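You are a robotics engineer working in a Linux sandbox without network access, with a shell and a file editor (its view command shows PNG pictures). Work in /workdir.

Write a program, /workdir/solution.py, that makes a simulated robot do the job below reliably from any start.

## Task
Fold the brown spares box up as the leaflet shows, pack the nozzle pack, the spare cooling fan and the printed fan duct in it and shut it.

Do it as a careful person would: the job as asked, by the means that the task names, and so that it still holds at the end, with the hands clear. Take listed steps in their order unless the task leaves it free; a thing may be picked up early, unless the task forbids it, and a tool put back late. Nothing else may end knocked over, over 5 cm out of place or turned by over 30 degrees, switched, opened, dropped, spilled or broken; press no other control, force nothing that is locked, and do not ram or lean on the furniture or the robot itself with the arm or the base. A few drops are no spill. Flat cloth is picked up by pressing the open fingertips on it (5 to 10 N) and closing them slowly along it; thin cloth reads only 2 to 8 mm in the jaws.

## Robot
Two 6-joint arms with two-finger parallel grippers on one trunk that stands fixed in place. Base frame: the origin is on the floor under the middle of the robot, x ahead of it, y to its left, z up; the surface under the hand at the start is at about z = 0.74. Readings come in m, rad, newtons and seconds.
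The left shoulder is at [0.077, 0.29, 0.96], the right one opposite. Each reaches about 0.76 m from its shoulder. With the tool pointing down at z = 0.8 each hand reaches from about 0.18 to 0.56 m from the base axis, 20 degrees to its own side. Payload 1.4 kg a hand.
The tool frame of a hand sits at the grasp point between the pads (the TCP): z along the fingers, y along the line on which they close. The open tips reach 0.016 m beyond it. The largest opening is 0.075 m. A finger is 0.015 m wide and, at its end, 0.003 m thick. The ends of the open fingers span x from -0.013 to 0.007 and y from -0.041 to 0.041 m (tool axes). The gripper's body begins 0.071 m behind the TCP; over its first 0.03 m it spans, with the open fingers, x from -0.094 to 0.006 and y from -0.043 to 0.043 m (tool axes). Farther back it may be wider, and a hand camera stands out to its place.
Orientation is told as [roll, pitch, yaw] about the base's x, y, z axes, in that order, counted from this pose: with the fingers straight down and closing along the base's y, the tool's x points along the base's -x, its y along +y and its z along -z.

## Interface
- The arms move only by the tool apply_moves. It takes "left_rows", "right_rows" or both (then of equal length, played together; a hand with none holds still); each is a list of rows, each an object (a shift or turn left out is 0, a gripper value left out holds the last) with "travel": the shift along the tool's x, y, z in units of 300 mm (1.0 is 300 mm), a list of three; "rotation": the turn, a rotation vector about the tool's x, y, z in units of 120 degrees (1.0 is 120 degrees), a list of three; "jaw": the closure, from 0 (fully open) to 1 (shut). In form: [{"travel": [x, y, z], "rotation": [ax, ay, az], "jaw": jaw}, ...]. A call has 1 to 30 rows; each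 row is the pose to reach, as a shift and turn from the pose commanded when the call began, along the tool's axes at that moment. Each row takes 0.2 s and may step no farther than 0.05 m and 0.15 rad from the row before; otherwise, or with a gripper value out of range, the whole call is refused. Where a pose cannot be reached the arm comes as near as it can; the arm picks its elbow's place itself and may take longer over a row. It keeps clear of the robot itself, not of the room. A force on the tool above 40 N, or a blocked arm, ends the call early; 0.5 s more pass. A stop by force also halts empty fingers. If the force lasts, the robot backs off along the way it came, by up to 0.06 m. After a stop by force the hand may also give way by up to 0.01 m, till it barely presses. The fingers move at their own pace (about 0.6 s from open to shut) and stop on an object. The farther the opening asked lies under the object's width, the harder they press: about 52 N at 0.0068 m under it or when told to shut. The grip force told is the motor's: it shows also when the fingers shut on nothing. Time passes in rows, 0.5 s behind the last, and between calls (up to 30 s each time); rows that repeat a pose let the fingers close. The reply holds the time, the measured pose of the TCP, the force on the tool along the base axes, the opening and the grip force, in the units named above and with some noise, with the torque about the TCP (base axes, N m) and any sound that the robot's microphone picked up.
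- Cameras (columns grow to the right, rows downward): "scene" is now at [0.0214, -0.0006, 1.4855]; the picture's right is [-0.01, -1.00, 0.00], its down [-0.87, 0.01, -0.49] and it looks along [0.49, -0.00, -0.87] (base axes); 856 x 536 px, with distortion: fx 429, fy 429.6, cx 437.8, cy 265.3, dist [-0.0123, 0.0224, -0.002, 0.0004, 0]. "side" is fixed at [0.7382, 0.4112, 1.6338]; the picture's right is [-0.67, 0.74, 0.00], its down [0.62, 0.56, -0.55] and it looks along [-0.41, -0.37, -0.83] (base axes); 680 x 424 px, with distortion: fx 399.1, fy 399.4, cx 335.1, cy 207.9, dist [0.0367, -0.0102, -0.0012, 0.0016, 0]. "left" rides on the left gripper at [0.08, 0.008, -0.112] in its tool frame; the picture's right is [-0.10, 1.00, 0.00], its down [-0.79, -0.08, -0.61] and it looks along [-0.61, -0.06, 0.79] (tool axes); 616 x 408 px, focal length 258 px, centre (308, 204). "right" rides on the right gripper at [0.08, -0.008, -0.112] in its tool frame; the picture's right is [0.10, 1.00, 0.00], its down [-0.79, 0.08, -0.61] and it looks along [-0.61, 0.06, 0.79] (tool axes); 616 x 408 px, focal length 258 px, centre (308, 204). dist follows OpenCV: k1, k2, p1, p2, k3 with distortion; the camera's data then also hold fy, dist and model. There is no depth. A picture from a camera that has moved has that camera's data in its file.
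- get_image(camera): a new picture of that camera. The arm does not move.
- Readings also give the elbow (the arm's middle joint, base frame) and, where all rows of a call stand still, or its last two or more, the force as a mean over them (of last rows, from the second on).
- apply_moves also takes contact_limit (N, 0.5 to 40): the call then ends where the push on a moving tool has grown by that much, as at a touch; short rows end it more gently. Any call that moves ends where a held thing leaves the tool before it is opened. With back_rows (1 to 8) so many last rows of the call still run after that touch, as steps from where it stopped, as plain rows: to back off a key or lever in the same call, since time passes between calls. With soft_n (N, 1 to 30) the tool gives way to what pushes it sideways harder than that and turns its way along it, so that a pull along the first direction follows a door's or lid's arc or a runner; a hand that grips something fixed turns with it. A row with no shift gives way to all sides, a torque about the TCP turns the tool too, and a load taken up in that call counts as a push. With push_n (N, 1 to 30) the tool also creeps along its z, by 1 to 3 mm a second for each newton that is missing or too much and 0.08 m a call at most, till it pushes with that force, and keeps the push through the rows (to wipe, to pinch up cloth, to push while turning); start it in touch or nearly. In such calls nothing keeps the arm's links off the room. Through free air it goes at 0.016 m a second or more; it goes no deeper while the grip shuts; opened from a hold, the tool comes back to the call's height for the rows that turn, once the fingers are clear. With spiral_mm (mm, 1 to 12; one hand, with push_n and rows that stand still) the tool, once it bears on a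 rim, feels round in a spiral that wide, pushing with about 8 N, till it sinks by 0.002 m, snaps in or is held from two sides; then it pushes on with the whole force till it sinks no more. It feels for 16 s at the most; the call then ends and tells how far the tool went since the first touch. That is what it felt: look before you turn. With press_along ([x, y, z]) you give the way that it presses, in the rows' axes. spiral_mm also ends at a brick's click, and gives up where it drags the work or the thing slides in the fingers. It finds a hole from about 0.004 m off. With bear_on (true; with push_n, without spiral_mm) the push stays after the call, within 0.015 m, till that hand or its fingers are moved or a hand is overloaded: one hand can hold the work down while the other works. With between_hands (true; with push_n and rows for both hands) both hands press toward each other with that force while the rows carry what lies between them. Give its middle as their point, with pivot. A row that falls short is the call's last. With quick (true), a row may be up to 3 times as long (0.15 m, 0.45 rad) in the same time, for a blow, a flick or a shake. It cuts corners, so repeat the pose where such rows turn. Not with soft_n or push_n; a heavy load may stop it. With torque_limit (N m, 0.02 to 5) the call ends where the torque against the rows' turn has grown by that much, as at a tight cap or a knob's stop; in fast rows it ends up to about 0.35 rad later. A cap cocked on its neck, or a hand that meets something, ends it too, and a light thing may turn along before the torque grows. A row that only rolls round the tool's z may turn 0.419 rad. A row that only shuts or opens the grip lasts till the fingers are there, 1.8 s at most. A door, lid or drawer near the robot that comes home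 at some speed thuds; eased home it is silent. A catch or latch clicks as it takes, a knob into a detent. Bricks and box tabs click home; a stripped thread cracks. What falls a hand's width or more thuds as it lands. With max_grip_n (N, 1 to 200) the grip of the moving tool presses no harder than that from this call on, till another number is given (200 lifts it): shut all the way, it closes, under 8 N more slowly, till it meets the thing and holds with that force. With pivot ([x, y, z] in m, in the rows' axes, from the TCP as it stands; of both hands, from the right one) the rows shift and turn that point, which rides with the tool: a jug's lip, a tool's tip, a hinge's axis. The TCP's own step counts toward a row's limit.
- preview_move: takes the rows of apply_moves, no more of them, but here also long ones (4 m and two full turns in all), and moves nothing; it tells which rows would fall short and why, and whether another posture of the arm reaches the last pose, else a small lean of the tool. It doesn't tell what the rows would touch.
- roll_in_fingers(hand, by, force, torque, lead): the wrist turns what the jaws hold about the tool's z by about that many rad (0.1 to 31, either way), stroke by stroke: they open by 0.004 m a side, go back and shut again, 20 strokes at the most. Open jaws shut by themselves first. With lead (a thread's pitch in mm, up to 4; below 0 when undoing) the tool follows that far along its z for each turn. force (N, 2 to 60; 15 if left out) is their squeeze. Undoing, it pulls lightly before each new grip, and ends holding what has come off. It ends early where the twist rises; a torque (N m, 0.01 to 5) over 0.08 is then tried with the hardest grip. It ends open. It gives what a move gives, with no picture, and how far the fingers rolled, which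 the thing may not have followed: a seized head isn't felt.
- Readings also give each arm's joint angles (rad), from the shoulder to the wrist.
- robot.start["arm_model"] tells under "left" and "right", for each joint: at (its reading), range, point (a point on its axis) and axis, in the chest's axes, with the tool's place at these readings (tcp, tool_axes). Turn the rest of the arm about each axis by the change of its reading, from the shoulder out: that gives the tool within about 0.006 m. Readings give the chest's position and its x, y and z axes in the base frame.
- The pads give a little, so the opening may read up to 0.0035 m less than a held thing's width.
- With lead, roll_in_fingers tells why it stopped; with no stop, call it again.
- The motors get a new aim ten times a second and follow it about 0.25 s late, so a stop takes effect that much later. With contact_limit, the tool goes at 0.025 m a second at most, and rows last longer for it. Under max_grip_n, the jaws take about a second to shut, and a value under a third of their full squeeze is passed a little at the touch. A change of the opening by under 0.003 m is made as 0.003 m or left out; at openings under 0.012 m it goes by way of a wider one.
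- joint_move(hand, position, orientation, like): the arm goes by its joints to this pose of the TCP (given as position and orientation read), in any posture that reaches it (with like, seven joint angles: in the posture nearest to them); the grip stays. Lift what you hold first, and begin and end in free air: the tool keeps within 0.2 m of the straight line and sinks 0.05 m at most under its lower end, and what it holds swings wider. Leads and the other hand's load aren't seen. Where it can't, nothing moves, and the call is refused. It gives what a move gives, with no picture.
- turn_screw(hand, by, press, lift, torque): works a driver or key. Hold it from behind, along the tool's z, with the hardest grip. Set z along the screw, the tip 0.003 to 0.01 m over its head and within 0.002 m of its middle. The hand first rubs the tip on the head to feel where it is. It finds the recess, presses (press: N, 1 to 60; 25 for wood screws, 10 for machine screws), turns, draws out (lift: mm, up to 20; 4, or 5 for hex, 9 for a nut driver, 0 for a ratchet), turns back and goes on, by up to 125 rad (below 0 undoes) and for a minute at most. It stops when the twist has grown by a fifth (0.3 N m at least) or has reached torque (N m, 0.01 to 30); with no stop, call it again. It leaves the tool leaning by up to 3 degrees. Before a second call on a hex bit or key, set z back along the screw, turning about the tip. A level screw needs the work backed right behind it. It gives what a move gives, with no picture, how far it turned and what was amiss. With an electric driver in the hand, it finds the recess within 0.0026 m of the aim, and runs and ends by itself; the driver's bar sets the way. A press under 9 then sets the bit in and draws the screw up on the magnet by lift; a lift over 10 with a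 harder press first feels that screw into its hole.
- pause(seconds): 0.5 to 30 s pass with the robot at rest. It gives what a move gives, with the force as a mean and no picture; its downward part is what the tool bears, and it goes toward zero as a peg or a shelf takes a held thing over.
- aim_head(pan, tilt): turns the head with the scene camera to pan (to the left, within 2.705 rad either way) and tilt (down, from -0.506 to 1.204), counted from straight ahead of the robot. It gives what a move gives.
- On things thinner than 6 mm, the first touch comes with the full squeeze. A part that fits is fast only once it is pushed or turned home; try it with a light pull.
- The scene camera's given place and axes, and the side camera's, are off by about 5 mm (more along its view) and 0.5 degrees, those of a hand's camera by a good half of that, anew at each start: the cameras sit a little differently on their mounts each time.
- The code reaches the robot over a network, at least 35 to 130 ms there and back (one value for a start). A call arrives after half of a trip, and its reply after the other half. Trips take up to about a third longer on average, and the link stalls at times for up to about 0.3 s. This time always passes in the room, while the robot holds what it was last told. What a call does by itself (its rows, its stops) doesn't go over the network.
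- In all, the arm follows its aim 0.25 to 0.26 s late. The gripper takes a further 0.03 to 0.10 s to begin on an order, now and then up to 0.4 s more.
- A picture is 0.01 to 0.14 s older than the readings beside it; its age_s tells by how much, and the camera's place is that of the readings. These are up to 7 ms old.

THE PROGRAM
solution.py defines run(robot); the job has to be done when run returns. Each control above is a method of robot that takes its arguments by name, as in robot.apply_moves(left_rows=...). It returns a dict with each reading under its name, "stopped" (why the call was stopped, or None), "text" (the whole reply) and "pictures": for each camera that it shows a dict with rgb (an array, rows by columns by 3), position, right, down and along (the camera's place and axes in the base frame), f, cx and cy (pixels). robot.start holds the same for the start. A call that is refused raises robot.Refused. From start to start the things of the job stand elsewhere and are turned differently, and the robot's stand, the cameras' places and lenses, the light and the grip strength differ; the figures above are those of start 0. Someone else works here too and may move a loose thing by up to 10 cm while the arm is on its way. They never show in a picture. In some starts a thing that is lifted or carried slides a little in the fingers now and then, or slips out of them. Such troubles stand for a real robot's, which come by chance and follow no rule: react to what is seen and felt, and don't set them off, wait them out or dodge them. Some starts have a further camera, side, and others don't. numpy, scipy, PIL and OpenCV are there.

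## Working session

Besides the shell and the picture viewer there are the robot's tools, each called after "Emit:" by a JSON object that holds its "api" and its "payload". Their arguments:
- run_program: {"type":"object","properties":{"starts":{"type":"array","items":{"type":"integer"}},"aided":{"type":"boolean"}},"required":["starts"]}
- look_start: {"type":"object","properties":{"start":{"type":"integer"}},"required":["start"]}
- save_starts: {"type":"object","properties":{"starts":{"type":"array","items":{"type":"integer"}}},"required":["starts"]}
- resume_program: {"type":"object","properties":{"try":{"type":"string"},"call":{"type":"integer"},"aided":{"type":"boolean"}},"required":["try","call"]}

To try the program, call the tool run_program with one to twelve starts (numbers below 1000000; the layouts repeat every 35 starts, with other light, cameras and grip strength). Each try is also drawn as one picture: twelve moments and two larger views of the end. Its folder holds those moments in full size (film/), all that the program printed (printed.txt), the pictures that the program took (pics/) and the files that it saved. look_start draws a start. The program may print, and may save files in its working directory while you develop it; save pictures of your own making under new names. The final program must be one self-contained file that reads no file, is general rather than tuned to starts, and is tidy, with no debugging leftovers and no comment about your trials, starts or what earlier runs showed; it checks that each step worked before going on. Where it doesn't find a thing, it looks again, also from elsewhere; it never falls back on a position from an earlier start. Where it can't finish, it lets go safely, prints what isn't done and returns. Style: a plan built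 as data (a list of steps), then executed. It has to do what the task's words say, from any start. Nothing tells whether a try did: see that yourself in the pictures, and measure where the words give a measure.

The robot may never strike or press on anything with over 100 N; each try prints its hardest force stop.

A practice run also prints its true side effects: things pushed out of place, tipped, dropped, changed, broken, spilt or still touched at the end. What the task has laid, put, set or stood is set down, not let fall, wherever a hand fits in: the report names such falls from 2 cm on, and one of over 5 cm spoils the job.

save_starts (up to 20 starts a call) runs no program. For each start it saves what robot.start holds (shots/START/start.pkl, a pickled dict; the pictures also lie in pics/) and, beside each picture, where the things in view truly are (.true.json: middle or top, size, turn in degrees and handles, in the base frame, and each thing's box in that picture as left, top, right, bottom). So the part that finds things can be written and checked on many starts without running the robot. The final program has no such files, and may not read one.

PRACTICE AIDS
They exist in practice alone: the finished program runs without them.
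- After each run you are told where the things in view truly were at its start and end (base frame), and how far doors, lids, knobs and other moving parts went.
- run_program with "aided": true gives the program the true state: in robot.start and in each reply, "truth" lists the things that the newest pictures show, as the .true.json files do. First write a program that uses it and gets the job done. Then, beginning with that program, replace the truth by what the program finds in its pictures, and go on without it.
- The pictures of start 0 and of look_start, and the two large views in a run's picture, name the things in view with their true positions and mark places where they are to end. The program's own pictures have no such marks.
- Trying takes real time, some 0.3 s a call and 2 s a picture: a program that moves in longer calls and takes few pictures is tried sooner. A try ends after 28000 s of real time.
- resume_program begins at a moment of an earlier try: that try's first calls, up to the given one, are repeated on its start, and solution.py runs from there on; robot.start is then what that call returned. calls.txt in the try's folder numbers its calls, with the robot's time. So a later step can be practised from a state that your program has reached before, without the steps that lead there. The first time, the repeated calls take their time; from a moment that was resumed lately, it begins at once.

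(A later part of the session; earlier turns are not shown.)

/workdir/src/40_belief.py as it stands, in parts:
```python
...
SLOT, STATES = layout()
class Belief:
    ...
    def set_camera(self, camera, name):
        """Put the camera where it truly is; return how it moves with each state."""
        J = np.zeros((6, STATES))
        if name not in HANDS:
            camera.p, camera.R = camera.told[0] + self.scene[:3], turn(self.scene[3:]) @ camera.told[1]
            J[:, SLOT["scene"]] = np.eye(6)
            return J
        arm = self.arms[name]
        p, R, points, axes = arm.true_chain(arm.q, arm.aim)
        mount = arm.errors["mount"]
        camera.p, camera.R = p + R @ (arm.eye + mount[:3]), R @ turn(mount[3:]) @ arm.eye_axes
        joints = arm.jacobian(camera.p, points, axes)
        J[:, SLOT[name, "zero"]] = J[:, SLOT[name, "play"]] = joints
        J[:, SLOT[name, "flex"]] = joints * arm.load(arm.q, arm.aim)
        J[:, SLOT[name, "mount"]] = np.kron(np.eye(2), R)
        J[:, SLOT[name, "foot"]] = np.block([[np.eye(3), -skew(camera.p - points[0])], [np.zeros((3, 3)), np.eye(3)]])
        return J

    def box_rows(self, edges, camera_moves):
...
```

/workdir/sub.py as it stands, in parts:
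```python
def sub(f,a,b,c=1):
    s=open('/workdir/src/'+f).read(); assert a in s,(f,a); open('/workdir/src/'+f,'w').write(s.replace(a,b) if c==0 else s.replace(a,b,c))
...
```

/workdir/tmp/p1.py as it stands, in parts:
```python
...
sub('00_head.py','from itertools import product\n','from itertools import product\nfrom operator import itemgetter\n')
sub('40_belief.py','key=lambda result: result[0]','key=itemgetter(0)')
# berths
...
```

```bash
cd /workdir && cat src/20_arm.py src/55_survey.py
```

```text
# ---------------------------------------------------------------- arms

JOINTS = [0, 1, 3, 4, 5, 6]                       # of the seven told, the third is fixed
SERVO = np.array([80, 80, 80, 10, 10, 10.0])      # N m per rad
REACH = 0.016                                     # fingertips beyond the TCP
OPEN = 0.075

# What is estimated of an arm, with its spread at the outset.
ERRORS = {
    "zero": np.radians([1.5, 1.5, 1.5, 2, 2, 2]),                 # joint zeros
    "foot": np.array([0.007, 0.007, 0.005, 0.01, 0.01, 0.01]),    # place of the arm's foot
    "mount": np.array([0.003, 0.003, 0.003, 0.006, 0.006, 0.006]),  # hand camera
    "flex": np.array([1e-6, 0.0007, 0.0015, 0.004, 0.006, 1e-6]),   # rad per N m between motor and link
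    "play": np.array([0.002, 0.0015, 0.0015, 0.003, 0.004, 0.004]),  # the rest of the joints', near one posture
    "stray": np.array([0.001, 0.001, 0.0006, 1e-6, 1e-6, 1e-6]),    # the rest of the hand's place, near one posture
}
USUAL_FLEX = np.array([0.001, 0.001, 0.0012, 0.012, 0.012, 0.012])
FRICTION = np.array([0.0032, 0.0062, 0.0055, 0.004, 0.0038, 0.0038])    # rad by which a joint trails
BACKLASH = np.array([0.003, 0, 0, 0, 0.001, 0.0005])


def damped(J, error):
    """A bounded least-squares step of the joints."""
    step = np.linalg.solve(J.T @ J + 5e-5 * np.eye(6), J.T @ error)
    return step * 0.4 / max(0.4, abs(step).max())


class Arm:
    """Kinematics of one arm, as read and as it truly is."""

    def __init__(self, hand, start):
        model, chest = start["arm_model"][hand], np.array(start["chest position"], float)
        self.hand = hand
        self.rest = np.array(model["at"])[JOINTS]
        self.limits = np.array(model["range"])[JOINTS].T
        self.points = np.array(model["point"])[JOINTS] + chest
        self.axes = unit(np.array(model["axis"])[JOINTS])
        self.tcp, self.tool = np.array(model["tcp"]) + chest, squared_up(model["tool_axes"])
        self.skews = np.array([skew(a) for a in self.axes])
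        self.errors = {name: np.zeros(6) for name in ERRORS}
        self.spreads = dict(ERRORS)
        p, R = read_pose(start, hand)
        camera = Camera(start["pictures"][hand])
        self.eye, self.eye_axes = R.T @ (camera.p - p), R.T @ camera.R
        self.read(start)
        self.aim_at(self.q, self.told)
        self.adrift = False          # a stop leaves the commanded pose known only roughly

    def read(self, reply):
        self.q = np.array(reply[self.hand + "_joint angles"])[JOINTS]
        self.told = read_pose(reply, self.hand)
        self.gap = reply[self.hand + "_finger_gap"]
        self.grip = reply[self.hand + "_grip_force"]
        self.force = np.array(reply[self.hand + "_contact_force"])

    def aim_at(self, q, told):
        self.wanted, self.aim, self.aim_pose, self.lead = q, q, told, np.zeros(6)

    def rows(self, path):
        """Rows that take the joints along the path, each aimed ahead by what its friction holds back."""
        (origin, axes), rows, self.aims = self.aim_pose, [], []
        for q, gap in path:
            self.lead = np.clip(self.lead + 2.5 * (q - self.wanted), -FRICTION, FRICTION)
            self.wanted, self.aim = q, np.clip(q + self.lead, self.limits[0] + 0.005, self.limits[1] - 0.005)
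            p, R = self.aim_pose = self.chain(self.aim)[:2]
            self.aims.append((self.wanted, self.aim, self.aim_pose))
            rows.append({"travel": (axes.T @ (p - origin) / 0.3).tolist(),
                         "rotation": (rotvec(axes.T @ R) / np.radians(120)).tolist(),
                         "jaw": float(np.clip(1 - gap / OPEN, 0, 1))})
        return rows

    def facing(self, bearing):
        """An easy posture with the arm turned this way (rad)."""
        here = np.arctan2(*np.cross(self.axes[1], Z)[1::-1])
        first = self.rest[0] + (bearing - here) * np.sign(self.axes[0, 2])
        return np.array([first, 0.4, 1.4, 1.3, 1.57, 0.0])

    def chain(self, q):
        """TCP, tool axes, joint points and joint axes by the model alone."""
        d = (q - self.rest)[:, None, None]
        steps = np.eye(3) + np.sin(d) * self.skews + (1 - np.cos(d)) * self.skews @ self.skews
        R, t, points, axes = np.eye(3), np.zeros(3), np.empty((6, 3)), np.empty((6, 3))
        for i in range(6):
            points[i], axes[i] = R @ self.points[i] + t, R @ self.axes[i]
            R = R @ steps[i]
            t = points[i] - R @ self.points[i]
        return R @ self.tcp + t, R @ self.tool, points, axes

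    @staticmethod
    def jacobian(point, points, axes):
        r = point - points
        sweep = axes[:, [1, 2, 0]] * r[:, [2, 0, 1]] - axes[:, [2, 0, 1]] * r[:, [1, 2, 0]]
        return np.vstack([sweep.T, axes.T])

    def weight(self, q):
        """Torque of the arm's own weight on each joint."""
        _, R, at, axes = self.chain(q)
        places = np.array([at[0], (at[1] + at[2]) / 2, (at[2] + at[3]) / 2, (at[3] + at[4]) / 2, at[5],
                           at[5] + 0.04 * R[:, 2]])
        weights = 9.81 * np.array([0, 1.47, 0.98, 0.47, 0.4, 0.6])
        borne = np.cumsum(weights[::-1])[::-1, None]
        lever = np.cumsum((places * weights[:, None])[::-1], 0)[::-1] - borne * at
        return axes[:, 1] * lever[:, 0] - axes[:, 0] * lever[:, 1]

    def load(self, q, aim):
        return self.weight(q) - SERVO * (aim - q)

    def slip(self, q, aim):
        """How far the links stand from their motors."""
        e = self.errors
        slack = BACKLASH * np.tanh((aim - q) / 0.002)
        return e["zero"] + e["play"] + (USUAL_FLEX + e["flex"]) * self.load(q, aim) - slack

    def shift(self):
        return (self.errors["foot"] + self.errors["stray"])[:3]

    def true_chain(self, q, aim=None):
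        p, R, points, axes = self.chain(q + self.slip(q, q if aim is None else aim))
        foot, tilt = self.points[0], turn(self.errors["foot"][3:])
        shift = foot + self.shift()
        return tilt @ (p - foot) + shift, tilt @ R, (points - foot) @ tilt.T + shift, axes @ tilt.T

    def pose(self):
        return self.true_chain(self.q, self.aim)[:2]

    def solve(self, p, R, q, margin=0.03):
        """Readings at which the tool truly has this pose, and what is left to go (m)."""
        foot, tilt = self.points[0], turn(self.errors["foot"][3:])
        p, R = tilt.T @ (p - foot - self.shift()) + foot, tilt.T @ R
        low, high = self.limits[0] + margin, self.limits[1] - margin
        for _ in range(2):
            slip, last = self.slip(q, q), np.inf
            for _ in range(30):
                here, axes_here, points, axes = self.chain(q + slip)
                error = np.r_[p - here, 0.2 * rotvec(R @ axes_here.T)]
                left = norm(error)
                if left < 5e-5 or abs(last - left) < 1e-5:
                    break
                J = self.jacobian(here, points, axes) * np.array([1, 1, 1, 0.2, 0.2, 0.2])[:, None]
                step = damped(J, error)
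                stuck = (q <= low) & (step < 0) | (q >= high) & (step > 0)
                if stuck.any():
                    step = damped(J * ~stuck, error)
                q, last = np.clip(q + step, low, high), left
            if left > 0.01:
                break
        return q, left

    def straining(self, q, point, force, torque):
        """How far beyond q to aim so that the tool exerts this force at point, and this torque."""
        _, _, points, axes = self.true_chain(q)
        return self.jacobian(point, points, axes).T @ np.r_[force, torque] * (1 / SERVO + USUAL_FLEX)

    def stiffness(self, point):
        """Force per shift at a point of the tool."""
        J = self.jacobian(point, *self.true_chain(self.q)[2:])[:3]
        return np.linalg.inv(J * (1 / SERVO + USUAL_FLEX) @ J.T)


# ---------------------------------------------------------------- getting ready

GLANCES = ((0.1, 1.0), (0.5, 1.0), (-0.4, 1.0), (0.1, 0.75))      # pan and tilt of the head
STAPLED = dict(front=89, top=50, inner=121)
ROLL = dict(front=90, top=90, inner=90)
SHUT = dict(back=88, lid=93, flap=86, wingL=99, wingR=99)
ROLL_CHOICES = [ROLL, *[dict(front=front, top=35, inner=83) for front in (54, 70)],
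                *[dict(front=front, top=2, inner=88) for front in (35, 54)]]
LID_CHOICES = [SHUT, dict(back=87, lid=83, flap=55), dict(back=85, lid=65, flap=60),
               *[dict(back=back, lid=lid, flap=60) for back in (50, 68, 85) for lid in (20, 45)],
               *[dict(back=back, lid=0, flap=60) for back in (0, 16, 32, 48)]]
FOLD_CHOICES = [LID_CHOICES, ROLL_CHOICES,
                *[[{name: angle} for angle in range(-32 * ("ear" in name), 101, 16)] for name in NAMES[1:]]]
BLANK_MIDDLE = (0, 50, 0)


class Surveyor(Rig):
    """Finds the things on the table."""

    def __init__(self, robot):
        super().__init__(robot)
        self.table_edge, self.glance, self.spares = 0.0, None, {}
        self.stowed = {}          # place (mm) and yaw in the box of each spare that is packed
        self.carrying = None      # name of the spare in the right hand, with the side and pitch of the grip

    def park(self, *hands):
        for hand in hands or HANDS:
            side = 1 if hand == "left" else -1
            R = tool_axes(-Z, camera=np.array([-1, -0.6 * side, 0]))
            gap = 0.0 if self.carrying and hand == "right" else OPEN
            self.go(hand, Pose((0.30, side * 0.48, 0.98), R, gap), within=0.06)

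    def search(self, what, find):
        """Turn the head from glance to glance till find succeeds on its picture."""
        for glance in sorted(GLANCES, key=lambda g: g != self.glance):
            if glance != self.glance:
                self.take(self.robot.aim_head(pan=glance[0], tilt=glance[1]))
                self.belief.forget_scene()
                self.glance = glance
            if find(self.picture("scene")):
                return
        raise Setback(f"the {what} is not to be seen")

    def unsure(self):
        """The choices of angles for the creases that were being bent when last seen."""
        return next((choices for choices in FOLD_CHOICES if self.belief.spread(next(iter(choices[0]))) > 20), [{}])

    def find_box(self, camera):
        box = self.box
        view = TopView(camera, (*box.p[:2], TABLE), (0.3, 0.5), 0.004, self.room.hides)
        if "board" in self.room.blocks:
            view.seen &= block_distance(view.points, *self.room.blocks["board"]) > 0.006
        card, on_table = view.shows_card(), view.points[..., 0] > self.table_edge
        shapes = [[(box.folded(**choice).corners(name) - box.p) @ box.R for name in NAMES] for choice in self.unsure()]
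        for most in (40,) if self.belief.locked else (40, 180) if box.angles.any() else (180,):
            yaws = round(box.yaw) + np.arange(-most, most, 4)
            fit, foot, yaw = max((view.find(card, shape, yaws, 0.016, on_table) for shape in shapes), key=itemgetter(0))
            log('  box',f'{fit:.2f}',fm(foot,1e3),yaw)
            if fit > 0.7:
                break
        if fit > 0.4:
            self.belief.place(foot[0], foot[1], yaw)
        return fit > 0.4

    def find_surroundings(self, camera):
        view = TopView(camera, (0.5, 0.0, TABLE), (0.4, 0.65), 0.004, self.room.hides)
        mat = view.points[view.shows_mat()]
        self.table_edge = (np.percentile(mat[:, 0], 1) if len(mat) > 500 else self.box.p[0] - 0.1) - 0.017
        contrast, leaflet = find_leaflet(camera, self.box.p, self.room.hides)
        view.seen &= self.box.distance(view.points) > 0.008
        fit, foot, yaw = view.find(view.warmth > 0.13, [BOARD], range(0, 180, 3), 0.012,
                                   view.points[..., 0] > self.table_edge)
        log('  room',f'{contrast:.3f}',fm(leaflet,1,3),f'board {fit:.2f}',fm(foot,1e3),yaw,f'edge {self.table_edge:.3f}')
        self.room.blocks.update(leaflet=leaflet_block(*leaflet), board=block_round(BOARD, foot, yaw))
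        return contrast > 0.04 and fit > 0.45

    def ground(self, place):
        """The point of the board or else the table under this place."""
        on_board = block_distance(np.r_[place[:2], TABLE + 0.004], *self.room.blocks["board"]) < 0
        return np.r_[place[:2], TABLE + BOARD[:, 2].max() * on_board]

    def hides_spares(self, eye, points):
        share = np.minimum(self.box.cast(eye, points)[1], 1)
        return self.room.hides(eye, points) | (eye[2] + share * (points[:, 2] - eye[2]) > TABLE + 0.03)

    def match_spare(self, name, camera, middle, reach, pitch, yaws):
        view = TopView(camera, middle, reach, pitch, self.hides_spares)
        return view.find(view.shows(name), [SPARES[name]], yaws, 0.008, view.points[..., 0] > self.table_edge)

    def find_spare(self, name, camera, near=None, reach=0.3, pitch=0.002):
        near = self.room.blocks["board"][0] if near is None else near
        fit, foot, yaw = self.match_spare(name, camera, self.ground(near), reach, pitch, range(0, ALIKE[name], 4))
        log('  spare',name,f'{fit:.2f}',fm(foot,1e3),yaw)
        if fit > 0.45:
            self.note_spare(name, self.ground(foot), yaw)
        return fit > 0.45

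    def range_spare(self, name, camera):
        """Correct the place of a spare by its size in the picture; returns how much higher it seems than it is."""
        (foot, yaw), matches = self.spares[name], []
        for rise in np.arange(-0.016, 0.021, 0.004):
            middle = foot + (camera.p - foot) * rise / (camera.p - foot)[2]
            fit, place, turned = self.match_spare(name, camera, middle, 0.1, 0.001, yaw + np.arange(-8, 9, 4))
            matches.append((fit - 100 * rise ** 2, rise, place, turned))
        log('  range',fm([m[0] for m in matches],100),fm(max(matches)[2],1e3),max(matches)[3])
        _, rise, place, turned = max(matches)
        self.note_spare(name, place - rise * Z, turned)
        return rise

    def note_spare(self, name, foot, yaw):
        self.spares[name], self.room.blocks[name] = (foot, yaw), block_round(SPARES[name], foot, yaw)

    def survey(self):
        self.park()
        self.search("box", self.find_box)
        self.look("scene")
        self.search("leaflet, the board or a spare", lambda camera: self.find_surroundings(camera)
                    and all([self.find_spare(name, camera) for name in SPARES]))

    def view(self, hand="left"):
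        """Bring a hand's camera to where it overlooks the whole box."""
        middle = self.box.at(0, 70, 0)
        toward = unit((middle - self.arms[hand].points[0]) * (1, 1, 0))
        facing = about(Z, np.degrees(np.arcsin(toward[1])))
        poses = [Pose(middle + height * Z - back * toward, facing @ about(Y, pitch) @ DOWN)
                 for back in (0.06, 0.12, 0.18, 0.24)
                 for height, pitch in ((0.25, 0), (0.22, 0), (0.19, 0), (0.2, -15))]
        self.go(hand, max(poses, key=lambda pose: min(self.ease(hand, [pose], ()), 0.12)))

    def guesses(self, choices):
        """A guess for each choice of angles; the roll cannot stand unless its tabs have clicked."""
        return [partial(self.belief.expect, 2 if choice in (STAPLED, ROLL, SHUT) else 7, **choice)
                for choice in choices if choice != ROLL or "click" in self.heard]

    def refind_box(self):
        """Find the box anew after something unforeseen, with the angles of the creases that were being bent."""
        self.search("box", self.find_box)
        self.belief.loosen(0, 0, 5)
        self.belief.distrust_arms()
        self.view()
        self.look("left", self.guesses(self.unsure()))
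        self.look("left", suspects=NAMES[1:])
        self.park("left")

    def calibrate(self, hand):
        """Look at the blank from several sides, which shows how this arm's readings err."""
        side = 1 if hand == "left" else -1
        middle = self.box.at(*BLANK_MIDDLE) + (0.03 if hand == "left" else -0.13) * Y
        views = [((0, 0, 0.15), 0, 0, -15), ((0, 0.06, 0.09), 30, 25, -10), ((0.02, -0.08, 0.07), -30, -25, -10),
                 ((-0.03, 0, 0.06), -80, 0, -20), ((0, 0.04, 0.05), -20, -25, -25), ((-0.05, 0.05, 0.07), -50, 15, -30)]
        seen, jogs = [], [partial(self.belief.jog, hand, shift) for shift in product((0, -0.03, 0.03), repeat=2)]
        for shift, yaw, roll, pitch in views:
            R = about(Z, side * yaw) @ about(X, side * roll) @ about(Y, pitch) @ DOWN
            for nearer in (0, 0.05, 0.1):
                pose = Pose(middle + np.array(shift) * (1, side, 1), R)
                pose = pose.changed(nearer * unit((self.arms[hand].points[0] - middle) * (1, 1, 0)))
                if self.ease(hand, [pose]) > 0.1:
                    self.go(hand, pose)
                    with suppress(Setback):
                        seen.append(self.look(hand, jogs[:1] if seen else jogs, share=0.5))
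                    break
        self.park(hand)
        if len(seen) < 3:
            raise Setback(f"the {hand} camera does not get the box in view")
        self.belief.see_fingers(seen, hand)
```

```bash
cd /workdir && cat > tmp/p.py <<'EOF'
from sub import *
sub('40_belief.py','''[np.zeros((3, 3)), np.eye(3)]])
''','''[np.zeros((3, 3)), np.eye(3)]])
        J[:, SLOT[name, "stray"]] = J[:, SLOT[name, "foot"]]
''')
EOF
PYTHONPATH=. python3 tmp/p.py && ./build.sh exp/e8.py && time python3 tmp/t4.py
```

```text
115 [ 1.1 80.8  2.9  3.8 66.  42.1] [ 1.2 81.3  3.1  3.6 66.4 42.3] [ 1.8 80.5  3.8  4.2 65.7 42.3]
118 [ 1.9 84.1  0.9  1.5 69.5 41.7] [ 1.6 84.2  1.   1.5 70.2 41.7] [ 2.3 83.8  1.6  1.5 69.5 41.7]
123 [ 1.9 85.2  5.1  3.7 72.1 40.1] [ 1.7 85.2  5.1  3.7 72.5 40.1] [ 2.3 84.8  5.2  3.5 71.8 40.2]
124 [11.5 73.  16.  10.2 64.6 42.4] [11.  73.3 17.2 10.8 65.1 42.4] [11.6 73.4 18.1 11.6 64.2 42.3]
126 [ 3.8 83.6  3.7  5.5 61.6 41.6] [ 3.7 83.3  3.6  5.7 59.7 41.6] [ 5.  82.6  3.2  5.5 62.4 41.7]
127 [ 2.7 76.1  2.9  2.4 72.3 40.9] [ 2.4 76.2  2.9  2.3 72.5 41. ] [ 3.  76.6  3.3  2.  72.4 41.1]
129 [ 2.2 84.4  2.7  3.8 67.6 42.5] [ 2.4 84.9  2.7  3.7 67.2 42.5] [ 3.3 84.4  2.7  5.7 66.7 42.5]
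130 [ 3.7 80.2  7.3  3.7 72.6 42.4] [ 3.6 80.1  7.   3.6 72.1 42.4] [ 3.5 80.6  6.7  8.8 65.4 42.4]
131 [ 1.9 74.7  3.8  2.2 69.4 38.3] [ 2.  74.6  3.8  2.2 69.6 38.4] [ 2.3 74.6  3.2  1.9 69.9 38.6]
132 [ 2.1 84.8  1.6  3.5 73.9 41.8] [ 2.1 84.6  1.6  3.5 74.  41.7] [ 3.1 84.6  2.1  3.5 74.3 41.7]
133 [ 3.2 83.5  3.4  4.2 70.1 41.3] [ 2.9 83.8  3.3  4.2 70.2 41.2] [ 3.5 83.5  3.3  4.  71.  41.2]
122 [ 5.9 74.  20.9 19.5 60.  42.1] [ 5.6 74.5 20.1 18.6 60.3 42.1] [ 9.  75.7 19.1 17.3 60.  42.3]
134 [ 2.6 83.7  1.1  2.7 77.9 39.4] [ 2.  84.2  1.1  2.6 78.1 39.3] [ 3.4 82.1  2.1  2.8 77.7 39.3]
135 [ 1.3 80.6  6.2  4.  65.7 40.4] [ 1.3 80.4  6.3  4.1 66.  40.4] [ 1.9 80.5  6.1  3.8 66.3 40.4]
136 [ 1.9 85.1  4.4  4.1 70.4 40.5] [ 1.7 85.3  4.3  4.1 70.4 40.5] [ 2.2 85.3  5.1  4.1 69.6 40.6]
137 [ 1.  86.6  2.8  2.2 75.8 40. ] [ 1.1 86.5  2.7  2.2 76.2 40. ] [ 1.5 86.1  3.2  2.4 76.4 40. ]
138 [ 1.2 79.5  1.6  5.3 66.3 41.2] [ 1.  79.5  1.7  5.2 65.8 41.2] [ 1.5 80.2  2.   4.7 65.8 41.2]
139 [ 2.2 75.4  2.   4.7 74.  41.5] [ 2.2 75.3  1.9  4.6 73.9 41.5] [ 3.4 75.5  2.8  4.5 73.4 41.4]
140 [ 2.4 83.2  4.2  4.6 65.9 42.8] [ 2.2 83.1  4.2  4.3 67.1 42.8] [ 2.7 82.9  5.1  4.  68.  42.8]
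141 [ 1.5 84.9  7.5  5.7 71.7 42.5] [ 1.4 84.8  7.6  5.5 72.1 42.6] [ 1.8 84.9  8.   5.  71.7 42.8]
142 [ 3.5 76.1  2.6  3.4 64.1 41.4] [ 2.8 75.8  1.9  5.5 63.9 41.4] [ 2.8 75.1  1.8  5.2 63.7 41.4]
143 [ 2.1 78.4  3.3  3.3 70.  38.6] [ 1.8 79.   3.5  3.4 70.1 38.6] [ 2.1 78.7  4.9  3.7 69.2 38.6]
144 [ 2.  83.7  1.4  2.1 76.6 42.8] [ 2.  83.7  1.6  2.2 76.1 42.8] [ 2.8 83.7  2.3  2.2 75.8 42.7]
[[ 2.8 80.9  4.7  4.6 69.5 41.2]
 [ 2.6 81.   4.7  4.7 69.5 41.2]
 [ 3.3 80.9  5.   4.9 69.2 41.3]]
real	0m59.489s
user	1m55.340s
sys	0m0.772s
```

```bash
cd /workdir && cat dev/off.py dev/dry.py; head -c 1500 runs/099_start122/calls.txt; ls runs/099_start122 runs/099_start122/pics | head -60; cat runs/099_start122/pics/170_right.json
```

```text
"""offline: camera of a saved picture under the belief of a mark"""
import sys; sys.path.insert(0,'/workdir/dev')
from dry import *
from PIL import Image
def load(run,n,name):
    d=glob.glob(f'/workdir/runs/{run}*')[0]; j=json.load(open(f'{d}/pics/{n:03d}_{name}.json')); j['rgb']=np.array(Image.open(f'{d}/pics/{n:03d}_{name}.png').convert('RGB')); return j
def pics(run,name):
    d=glob.glob(f'/workdir/runs/{run}*')[0]; return sorted(int(os.path.basename(f).split('_')[0]) for f in glob.glob(f'{d}/pics/*_{name}.png'))
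def cam(rig,run,n,name):
    c=Camera(load(run,n,name),white_balance(load(run,0,name)))
    if name in HANDS:
        a=rig.arms[name]; R=c.R@a.eye_axes.T; p=c.p-R@a.eye; q=a.facing(np.arctan2(*(p-a.points[0])[1::-1]))
        for _ in range(100):
            h,A,pts,ax=a.chain(q); q=np.clip(q+damped(a.jacobian(h,pts,ax),np.r_[p-h,rotvec(R@A.T)]),*a.limits)
        a.q=q; a.aim=q.copy(); a.errors['play']=np.zeros(6)
    rig.belief.set_camera(c,name); c.mark_robot(rig.room.hides); return c
def start_truth(s): return {k:(np.array(t['centre']),t['yaw']) for k,t in truth(s).items() if k in('pack','fan','duct')}
KEY={PACK:'pack',FAN:'fan',DUCT:'duct'}
def draw(c,name,foot,yaw,im,col):
    uv=c.project(SPARES[name]@about(Z,yaw).T+foot); cv2.polylines(im,[cv2.convexHull(np.int32(uv*8))],True,col,1,cv2.LINE_AA,3)
"""dry run: kinematics only. usage: from dry import *; rig=dry('028:R') or dry(start=5)"""
import sys,pickle,json,glob,shutil,os,time
shutil.copy('/workdir/solution.py','/workdir/tmp/sol.py'); sys.path.insert(0,'/workdir/tmp')
import sol
from sol import *
def _play(self,paths,**k):
    for h,p in paths.items():
        a=self.arms[h]; a.rows(self.paced(h,p)); a.adrift=False; a.q=a.wanted.copy(); a.aim=a.q.copy(); a.gap=max(p[-1][1],0.03 if getattr(self,'carrying',None) else 0.002); a.told=a.chain(a.q)[:2]
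Rig.play=_play; Rig.look=lambda s,n,g=(lambda:None,),suspects=(),share=0:g[0](); Rig.wait=lambda s,t:None
sol.cheat=lambda *a:None; sol.log=lambda *a:print(*a); sol.trace=lambda *a:None; sol.snap=lambda *a:None; sol.mark=lambda *a:None; sol.show=lambda *a:None
def truth(s):
    T={}
    for f in glob.glob(f'/workdir/shots/{s}/pics/*.true.json'):
        d=json.load(open(f))
        for t in (d if isinstance(d,list) else d.get('things',d)):
            n=TRUTH.get(t['name'].replace('brown spares box','').strip())
            if n: T[n]=t
    return T
def dry(state=None,start=0):
    class R: pass
    R.start=pickle.load(open(f'/workdir/shots/{start}/start.pkl','rb')); R.truth=truth(start); R.fresh={}; R.n=0; R.t=0
    if state: return restore(R,state)
    rig=TOP(R); t=R.truth['box']; rig.belief.place(*t['centre'][:2],t['yaw']); return rig
1 3.6 s apply_moves
2 6.3 s apply_moves
3 7.5 s aim_head
4 7.5 s get_image
5 7.8 s get_image
6 8.0 s get_image
7 12.9 s apply_moves
8 12.9 s get_image
9 16.6 s apply_moves
10 16.6 s get_image
11 21.3 s apply_moves
12 21.4 s get_image
13 24.1 s apply_moves
14 24.2 s get_image
15 28.9 s apply_moves
16 29.0 s get_image
17 32.5 s apply_moves
18 32.6 s get_image
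19 39.0 s apply_moves
20 39.9 s apply_moves
21 40.7 s apply_moves
22 40.7 s get_image
23 40.9 s get_image
24 41.1 s get_image
25 47.3 s apply_moves
26 47.4 s get_image
27 50.8 s apply_moves
28 52.6 s apply_moves
29 57.2 s apply_moves
30 59.8 s apply_moves
31 59.9 s get_image
32 64.0 s apply_moves
33 64.9 s joint_move
34 64.9 s get_image
35 68.6 s apply_moves
36 70.2 s apply_moves
37 74.1 s apply_moves
38 84.7 s pause
39 90.1 s apply_moves
40 90.1 s get_image
41 94.9 s apply_moves
42 94.9 s get_image
43 99.6 s apply_moves
44 101.4 s apply_moves
45 105.4 s apply_moves
46 108.7 s apply_moves
47 108.8 s get_image
48 113.1 s apply_moves
49 113.9 s joint_move
50 114.0 s get_image
51 119.3 s apply_moves
52 120.5 s apply_moves
53 125.0 s apply_moves
54 135.6 s pause
55 140.4 s apply_moves
56 140.5 s get_image
57 142.7 s apply_moves
58 142.7 s get_image
59 145.4 s apply_moves
60 147.4 s apply_moves
61 152.2 s apply_moves
62 154.8 s apply_moves
63 154.9 s get_image
64 161.7 s apply_moves
65 168.3 s apply_moves
66 169.1 s joint_move
67 169.1 s get_image
68 171.9 s apply_moves
69 171.9 s get_image
70 174.5 s apply_moves
71 174.6 s getruns/099_start122:
calls.txt
film
film.png
log.txt
mark_0.pkl
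mark_1.pkl
mark_10.pkl
mark_11.pkl
mark_2.pkl
mark_3.pkl
mark_4.pkl
mark_5.pkl
mark_6.pkl
mark_7.pkl
mark_8.pkl
mark_9.pkl
ov
pics
printed.txt
solution.py

runs/099_start122/pics:
000_left.json
000_left.png
000_right.json
000_right.png
000_scene.json
000_scene.png
000_side.json
000_side.png
005_scene.json
005_scene.png
006_scene.json
006_scene.png
007_scene.json
007_scene.png
009_left.json
009_left.png
012_left.json
012_left.png
014_left.json
014_left.png
017_left.json
017_left.png
019_left.json
019_left.png
022_left.json
022_left.png
027_scene.json
027_scene.png
028_scene.json
028_scene.png
029_scene.json
029_scene.png
032_left.json
032_left.png
039_left.json
039_left.png
043_left.json
{"position": [0.5103, -0.0533, 0.8161], "right": [-0.9955, -0.0916, 0.0266], "down": [0.0137, 0.139, 0.9902], "along": [-0.0944, 0.9861, -0.1371], "f": 258.4, "cx": 308.0, "cy": 204.0, "age_s": 0.051}
```

```bash
cd /workdir && cat src/50_rig.py
```

```text
# ---------------------------------------------------------------- moving

class Pose:
    """A pose of the tool, told by the tip of one finger (-1, 1) or the middle between the tips (0)."""

    def __init__(self, tip, R, gap=OPEN, finger=0, force=(0, 0, 0), torque=(0, 0, 0)):
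        self.tip, self.R, self.gap, self.finger = np.array(tip, float), R, gap, finger
        self.force, self.torque = np.array(force, float), np.array(torque, float)

    @property
    def point(self):
        return np.array([0.001, self.finger * max(self.gap, 0) / 2, REACH])

    @property
    def p(self):
        return self.tip - self.R @ self.point

    def changed(self, shift=(0, 0, 0), **changes):
        return Pose(**{**vars(self), "tip": self.tip + shift, **changes})

    def by(self, finger):
        """The same pose, told by another finger."""
        return self.changed(self.R[:, 1] * (finger - self.finger) * self.gap / 2, finger=finger)

    def toward(self, other, share):
        start = vars(self.by(other.finger))
        blend = {key: start[key] + (value - start[key]) * share for key, value in vars(other).items() if key != "R"}
        return Pose(R=self.R @ turn(rotvec(self.R.T @ other.R) * share), **blend)


def tool_axes(fingers, camera=None, closing=None):
    """Tool axes from the fingers' direction and roughly where the camera sits or the jaws close."""
    z = unit(fingers)
    y = unit(np.cross(z, camera)) if closing is None else unit(closing - z * (z @ closing))
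    return np.column_stack([np.cross(y, z), y, z])


DOWN = tool_axes(-Z, camera=-X)


class Rig:
    """The robot, moved by joint paths and by true poses."""

    def __init__(self, robot):
        self.robot = robot
        self.arms = {hand: Arm(hand, robot.start) for hand in HANDS}
        self.belief, self.room = Belief(self.arms), Room(self.arms)
        self.goal = {hand: self.here(hand) for hand in HANDS}
        self.gains = {name: white_balance(picture) for name, picture in robot.start["pictures"].items()}
        self.heard = ""

    @property
    def box(self):
        return self.belief.box

    def here(self, hand):
        arm = self.arms[hand]
        p, R = arm.pose()
        return Pose(p + R @ (0.001, 0, REACH), R, arm.gap)

    def take(self, reply):
        for arm in self.arms.values():
            arm.read(reply)
        self.heard += " ".join(line for line in reply["text"].splitlines() if line.startswith("heard"))
        return reply

    def play(self, paths, **options):
        """Run through joint paths {hand: [(readings, gap), ...]}, a row for each entry."""
        while any(paths.values()):
            paths = {hand: self.paced(hand, path) for hand, path in paths.items()}
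            count = max(len(path) for path in paths.values())
            paths = {hand: path + path[-1:] * (count - len(path)) for hand, path in paths.items()}
            resting = {hand: (arm.q, arm.told) for hand, arm in self.arms.items()
                       if all(norm(q - arm.wanted) < 0.003 for q, _ in paths.get(hand, ()))}
            rows = {hand + "_rows": self.arms[hand].rows(path[:30]) for hand, path in paths.items()}
            reply = self.take(self.robot.apply_moves(**rows, **options))
            short = re.search(r"\(row (\d+):.*short by", reply["text"])
            if reply["stopped"] and not short:
                for hand, arm in self.arms.items():
                    arm.aim_at(*resting.get(hand, (arm.q, arm.told)))
                    arm.adrift, self.goal[hand] = True, self.here(hand)
                raise (Slipped if "left the tool" in reply["stopped"] else Setback)(reply["stopped"])
            if short:
                for hand in paths:
                    arm = self.arms[hand]
                    arm.wanted, arm.aim, arm.aim_pose = arm.aims[min(int(short[1]), len(arm.aims)) - 1]
                    arm.adrift, self.goal[hand] = True, self.here(hand)
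                self.room.spacing += 0.004 * ("other arm" in reply["text"])
                raise Setback("a move fell short")
            paths = {hand: path[30:] for hand, path in paths.items()}

    def paced(self, hand, path):
        """The path with rows put in wherever a step would be too long."""
        arm, out = self.arms[hand], []
        last, last_pose = arm.wanted, arm.chain(arm.wanted)
        for q, gap in path:
            p, R = arm.chain(q)[:2]
            count = int(max(norm(p - last_pose[0]) / 0.036, norm(rotvec(last_pose[1].T @ R)) / 0.11,
                            abs(q - last).max() / 0.14)) + 1
            out += [(last + (q - last) * k / count, gap) for k in range(1, count + 1)]
            last, last_pose = q, (p, R)
        return out

    def joint_path(self, hand, poses):
        arm, path = self.arms[hand], []
        q = arm.q
        for pose in poses:
            q, short = arm.solve(pose.p, pose.R, q)
            if short > 0.03:
                raise OutOfReach(f"the {hand} arm does not reach")
            aim = q + arm.straining(q, pose.tip, pose.force, pose.torque)
            path.append((np.clip(aim, arm.limits[0] + 0.01, arm.limits[1] - 0.01), pose.gap))
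        return path

    def follow(self, step=0.008, squeeze=200, bite=0.0, **routes):
        """Take each hand through its poses in straight lines, by about step (m) a row.

        The jaws aim bite (m) under the poses' gap, and press with squeeze (N) at most.
        """
        routes = {hand: [self.goal[hand]] + (r if isinstance(r, list) else [r]) for hand, r in routes.items()}
        legs = max(len(r) for r in routes.values())
        routes = {hand: r + r[-1:] * (legs - len(r)) for hand, r in routes.items()}
        dense = {hand: [] for hand in routes}
        for k in range(legs - 1):
            count = int(max(max(norm(a.p - b.p), 0.06 * norm(rotvec(a.R.T @ b.R)), abs(a.gap - b.gap) / 2,
                                norm(a.force - b.force) * step / 4) / step
                            for a, b in (r[k:k + 2] for r in routes.values()))) + 1
            for hand, r in routes.items():
                dense[hand] += [r[k].toward(r[k + 1], (j + 1) / count) for j in range(count)]
        paths = {hand: self.joint_path(hand, poses) for hand, poses in dense.items()}
        self.goal.update({hand: r[-1] for hand, r in routes.items()})
        self.play({hand: [(q, gap - bite) for q, gap in path] for hand, path in paths.items()}, max_grip_n=squeeze)

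    def persist(self, hand, pose, step, rows=1):
        """Go to the pose even though what the fingers touch gives way meanwhile."""
        for _ in range(3):
            with suppress(Slipped):
                return self.follow(step, **{hand: [pose] * rows})

    def insist(self, hand, pose, most, step=0.005, **grip):
        """Go to the pose against a resistance of up to `most` N; returns how far it is missed."""
        force = self.goal[hand].force
        for _ in range(4):
            self.follow(step, **grip, **{hand: pose.changed(force=force)})
            miss = pose.tip - self.here(hand).by(pose.finger).tip
            if norm(miss) < 0.002 or norm(force) > 0.99 * most:
                break
            force = force + 0.8 * self.arms[hand].stiffness(pose.tip) @ miss
            force *= min(1, most / norm(force))
        return miss

    def wait(self, seconds):
        self.take(self.robot.pause(seconds=seconds))

    def swing(self, hand, postures, gap):
        """Go by the joints through these postures."""
        path, last = [], self.arms[hand].wanted
        for q in postures:
            count = int(abs(q - last).max() / 0.1) + 1
            path += [(last + (q - last) * k / count, gap) for k in range(1, count + 1)]
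            last = q
        self.play({hand: path})
        self.goal[hand] = self.here(hand)

    def posture(self, hand, pose, within=0.001):
        """Readings that reach the pose, or None."""
        arm = self.arms[hand]
        bearing = np.arctan2(*(pose.p - arm.points[0])[1::-1])
        for seed in (arm.q, arm.facing(bearing)):
            q, short = arm.solve(pose.p, pose.R, seed)
            if short < within:
                return q
        return None

    def bears(self, hand, q, pose):
        """Whether the arm can be aimed as far beyond the posture as the pose's force needs."""
        arm = self.arms[hand]
        if not pose.force.any():
            return True
        strain = arm.straining(q, pose.tip, pose.force, pose.torque)
        room = block_distance(balls(arm, q + strain, pose.gap), *TRUNK) - RADII
        return abs(strain).max() < 0.44 and room.min() > 0.005

    def rehearse(self, hand, poses, touching=NAMES):
        """Postures for as many of the poses as the arm can go through, and its least margin up to each.

        The hand may touch the panels named in touching, and those that lie flat.
        """
        arm, q = self.arms[hand], self.posture(hand, poses[0])
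        postures, margins, touching = [], [1.0], [*touching, *self.box.flat()]
        for pose in poses if q is not None else ():
            before = q
            q, short = arm.solve(pose.p, pose.R, q)
            margin = min((q - arm.limits[0]).min(), (arm.limits[1] - q).min(), (q[2] - 0.15) / 2,
                         30 * self.room.clearance(hand, q, pose.gap),
                         0.06 + 20 * (self.box.distance(balls(arm, q, pose.gap), touching) - RADII).min())
            if short > 0.001 or abs(q - before).max() > 1.2 or margin < 0.06 or not self.bears(hand, q, pose):
                break
            postures.append(q)
            margins.append(min(margin, margins[-1]))
        return postures, margins[1:]

    def ease(self, hand, poses, touching=NAMES):
        """The least margin with which an arm goes through all these poses, 0 if it cannot."""
        postures, margins = self.rehearse(hand, poses, touching)
        return margins[-1] if len(postures) == len(poses) else 0.0

    def go(self, hand, pose, within=0.01):
        """Bring the hand to the pose through free air."""
        q = self.posture(hand, pose, within)
        if q is None:
            raise OutOfReach(f"the {hand} arm does not reach")
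        self.go_to_posture(hand, q, pose.gap)
        self.goal[hand] = pose

    def go_to_posture(self, hand, q, gap):
        arm = self.arms[hand]
        narrow = arm.gap if arm.grip > 3 else min(gap, arm.gap)
        for width, margin in ((max(gap, arm.gap), 0.025), (narrow, 0.015), (narrow, 0.005)):
            way = self.room.route(hand, arm.wanted, q, width, self.box, margin)
            if way:
                break
        else:
            raise OutOfReach(f"the {hand} arm finds no free way")
        self.swing(hand, way, min(gap, width))
        if gap > width:
            self.swing(hand, [q], gap)
        if arm.adrift:
            p, R = arm.aim_pose
            angles = Rotation.from_matrix(R @ np.diag([-1.0, 1.0, -1.0])).as_euler("xyz")
            self.take(self.robot.joint_move(hand=hand, position=p.tolist(), orientation=angles.tolist(),
                                            like=np.insert(arm.aim, 2, 0).tolist()))
            arm.adrift = False

    def look(self, name, guesses=(lambda: None,), suspects=(), share=0.45):
        """Take in a picture of the box; one that does not bear out where the box should be changes nothing."""
        camera, belief = self.picture(name), self.belief
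        before = belief.snapshot()
        edges = belief.see_best(camera, name, guesses, self.room.hides)
        if name in HANDS:
            edges = belief.mend(belief.reseat(edges, name, self.room.hides), name, self.room.hides, suspects)
        fits = edges.fits()
        seen_log(self,name,before,edges,fits)
        if fits.sum() < max(25, share * len(fits)):
            belief.go_back(before)
            raise Setback("the box is not as it was thought to be")
        return camera

    def gauge(self, hand, name, low, high):
        """Look how far a crease stands, which should be somewhere from low to high."""
        angles = np.linspace(high, low, int((high - low) / 18) + 2)
        self.look(hand, [partial(self.belief.expect, 8, **{name: angle}) for angle in angles], [name])
        return self.box[name]

    def picture(self, name):
        camera = Camera(self.robot.get_image(camera=name)["pictures"][name], self.gains[name])
        if name in HANDS:
            arm = self.arms[name]
            R = camera.R @ arm.eye_axes.T
            p, _, points, axes = arm.chain(arm.q)
            crept = np.r_[camera.p - R @ arm.eye - arm.told[0], rotvec(R @ arm.told[1].T)]
            arm.q = arm.q + np.linalg.lstsq(arm.jacobian(p, points, axes), crept, rcond=0.02)[0]
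            arm.told = camera.p - R @ arm.eye, R
            self.belief.fade_play(name)
        self.belief.set_camera(camera, name)
        camera.mark_robot(self.room.hides)
        return camera
```

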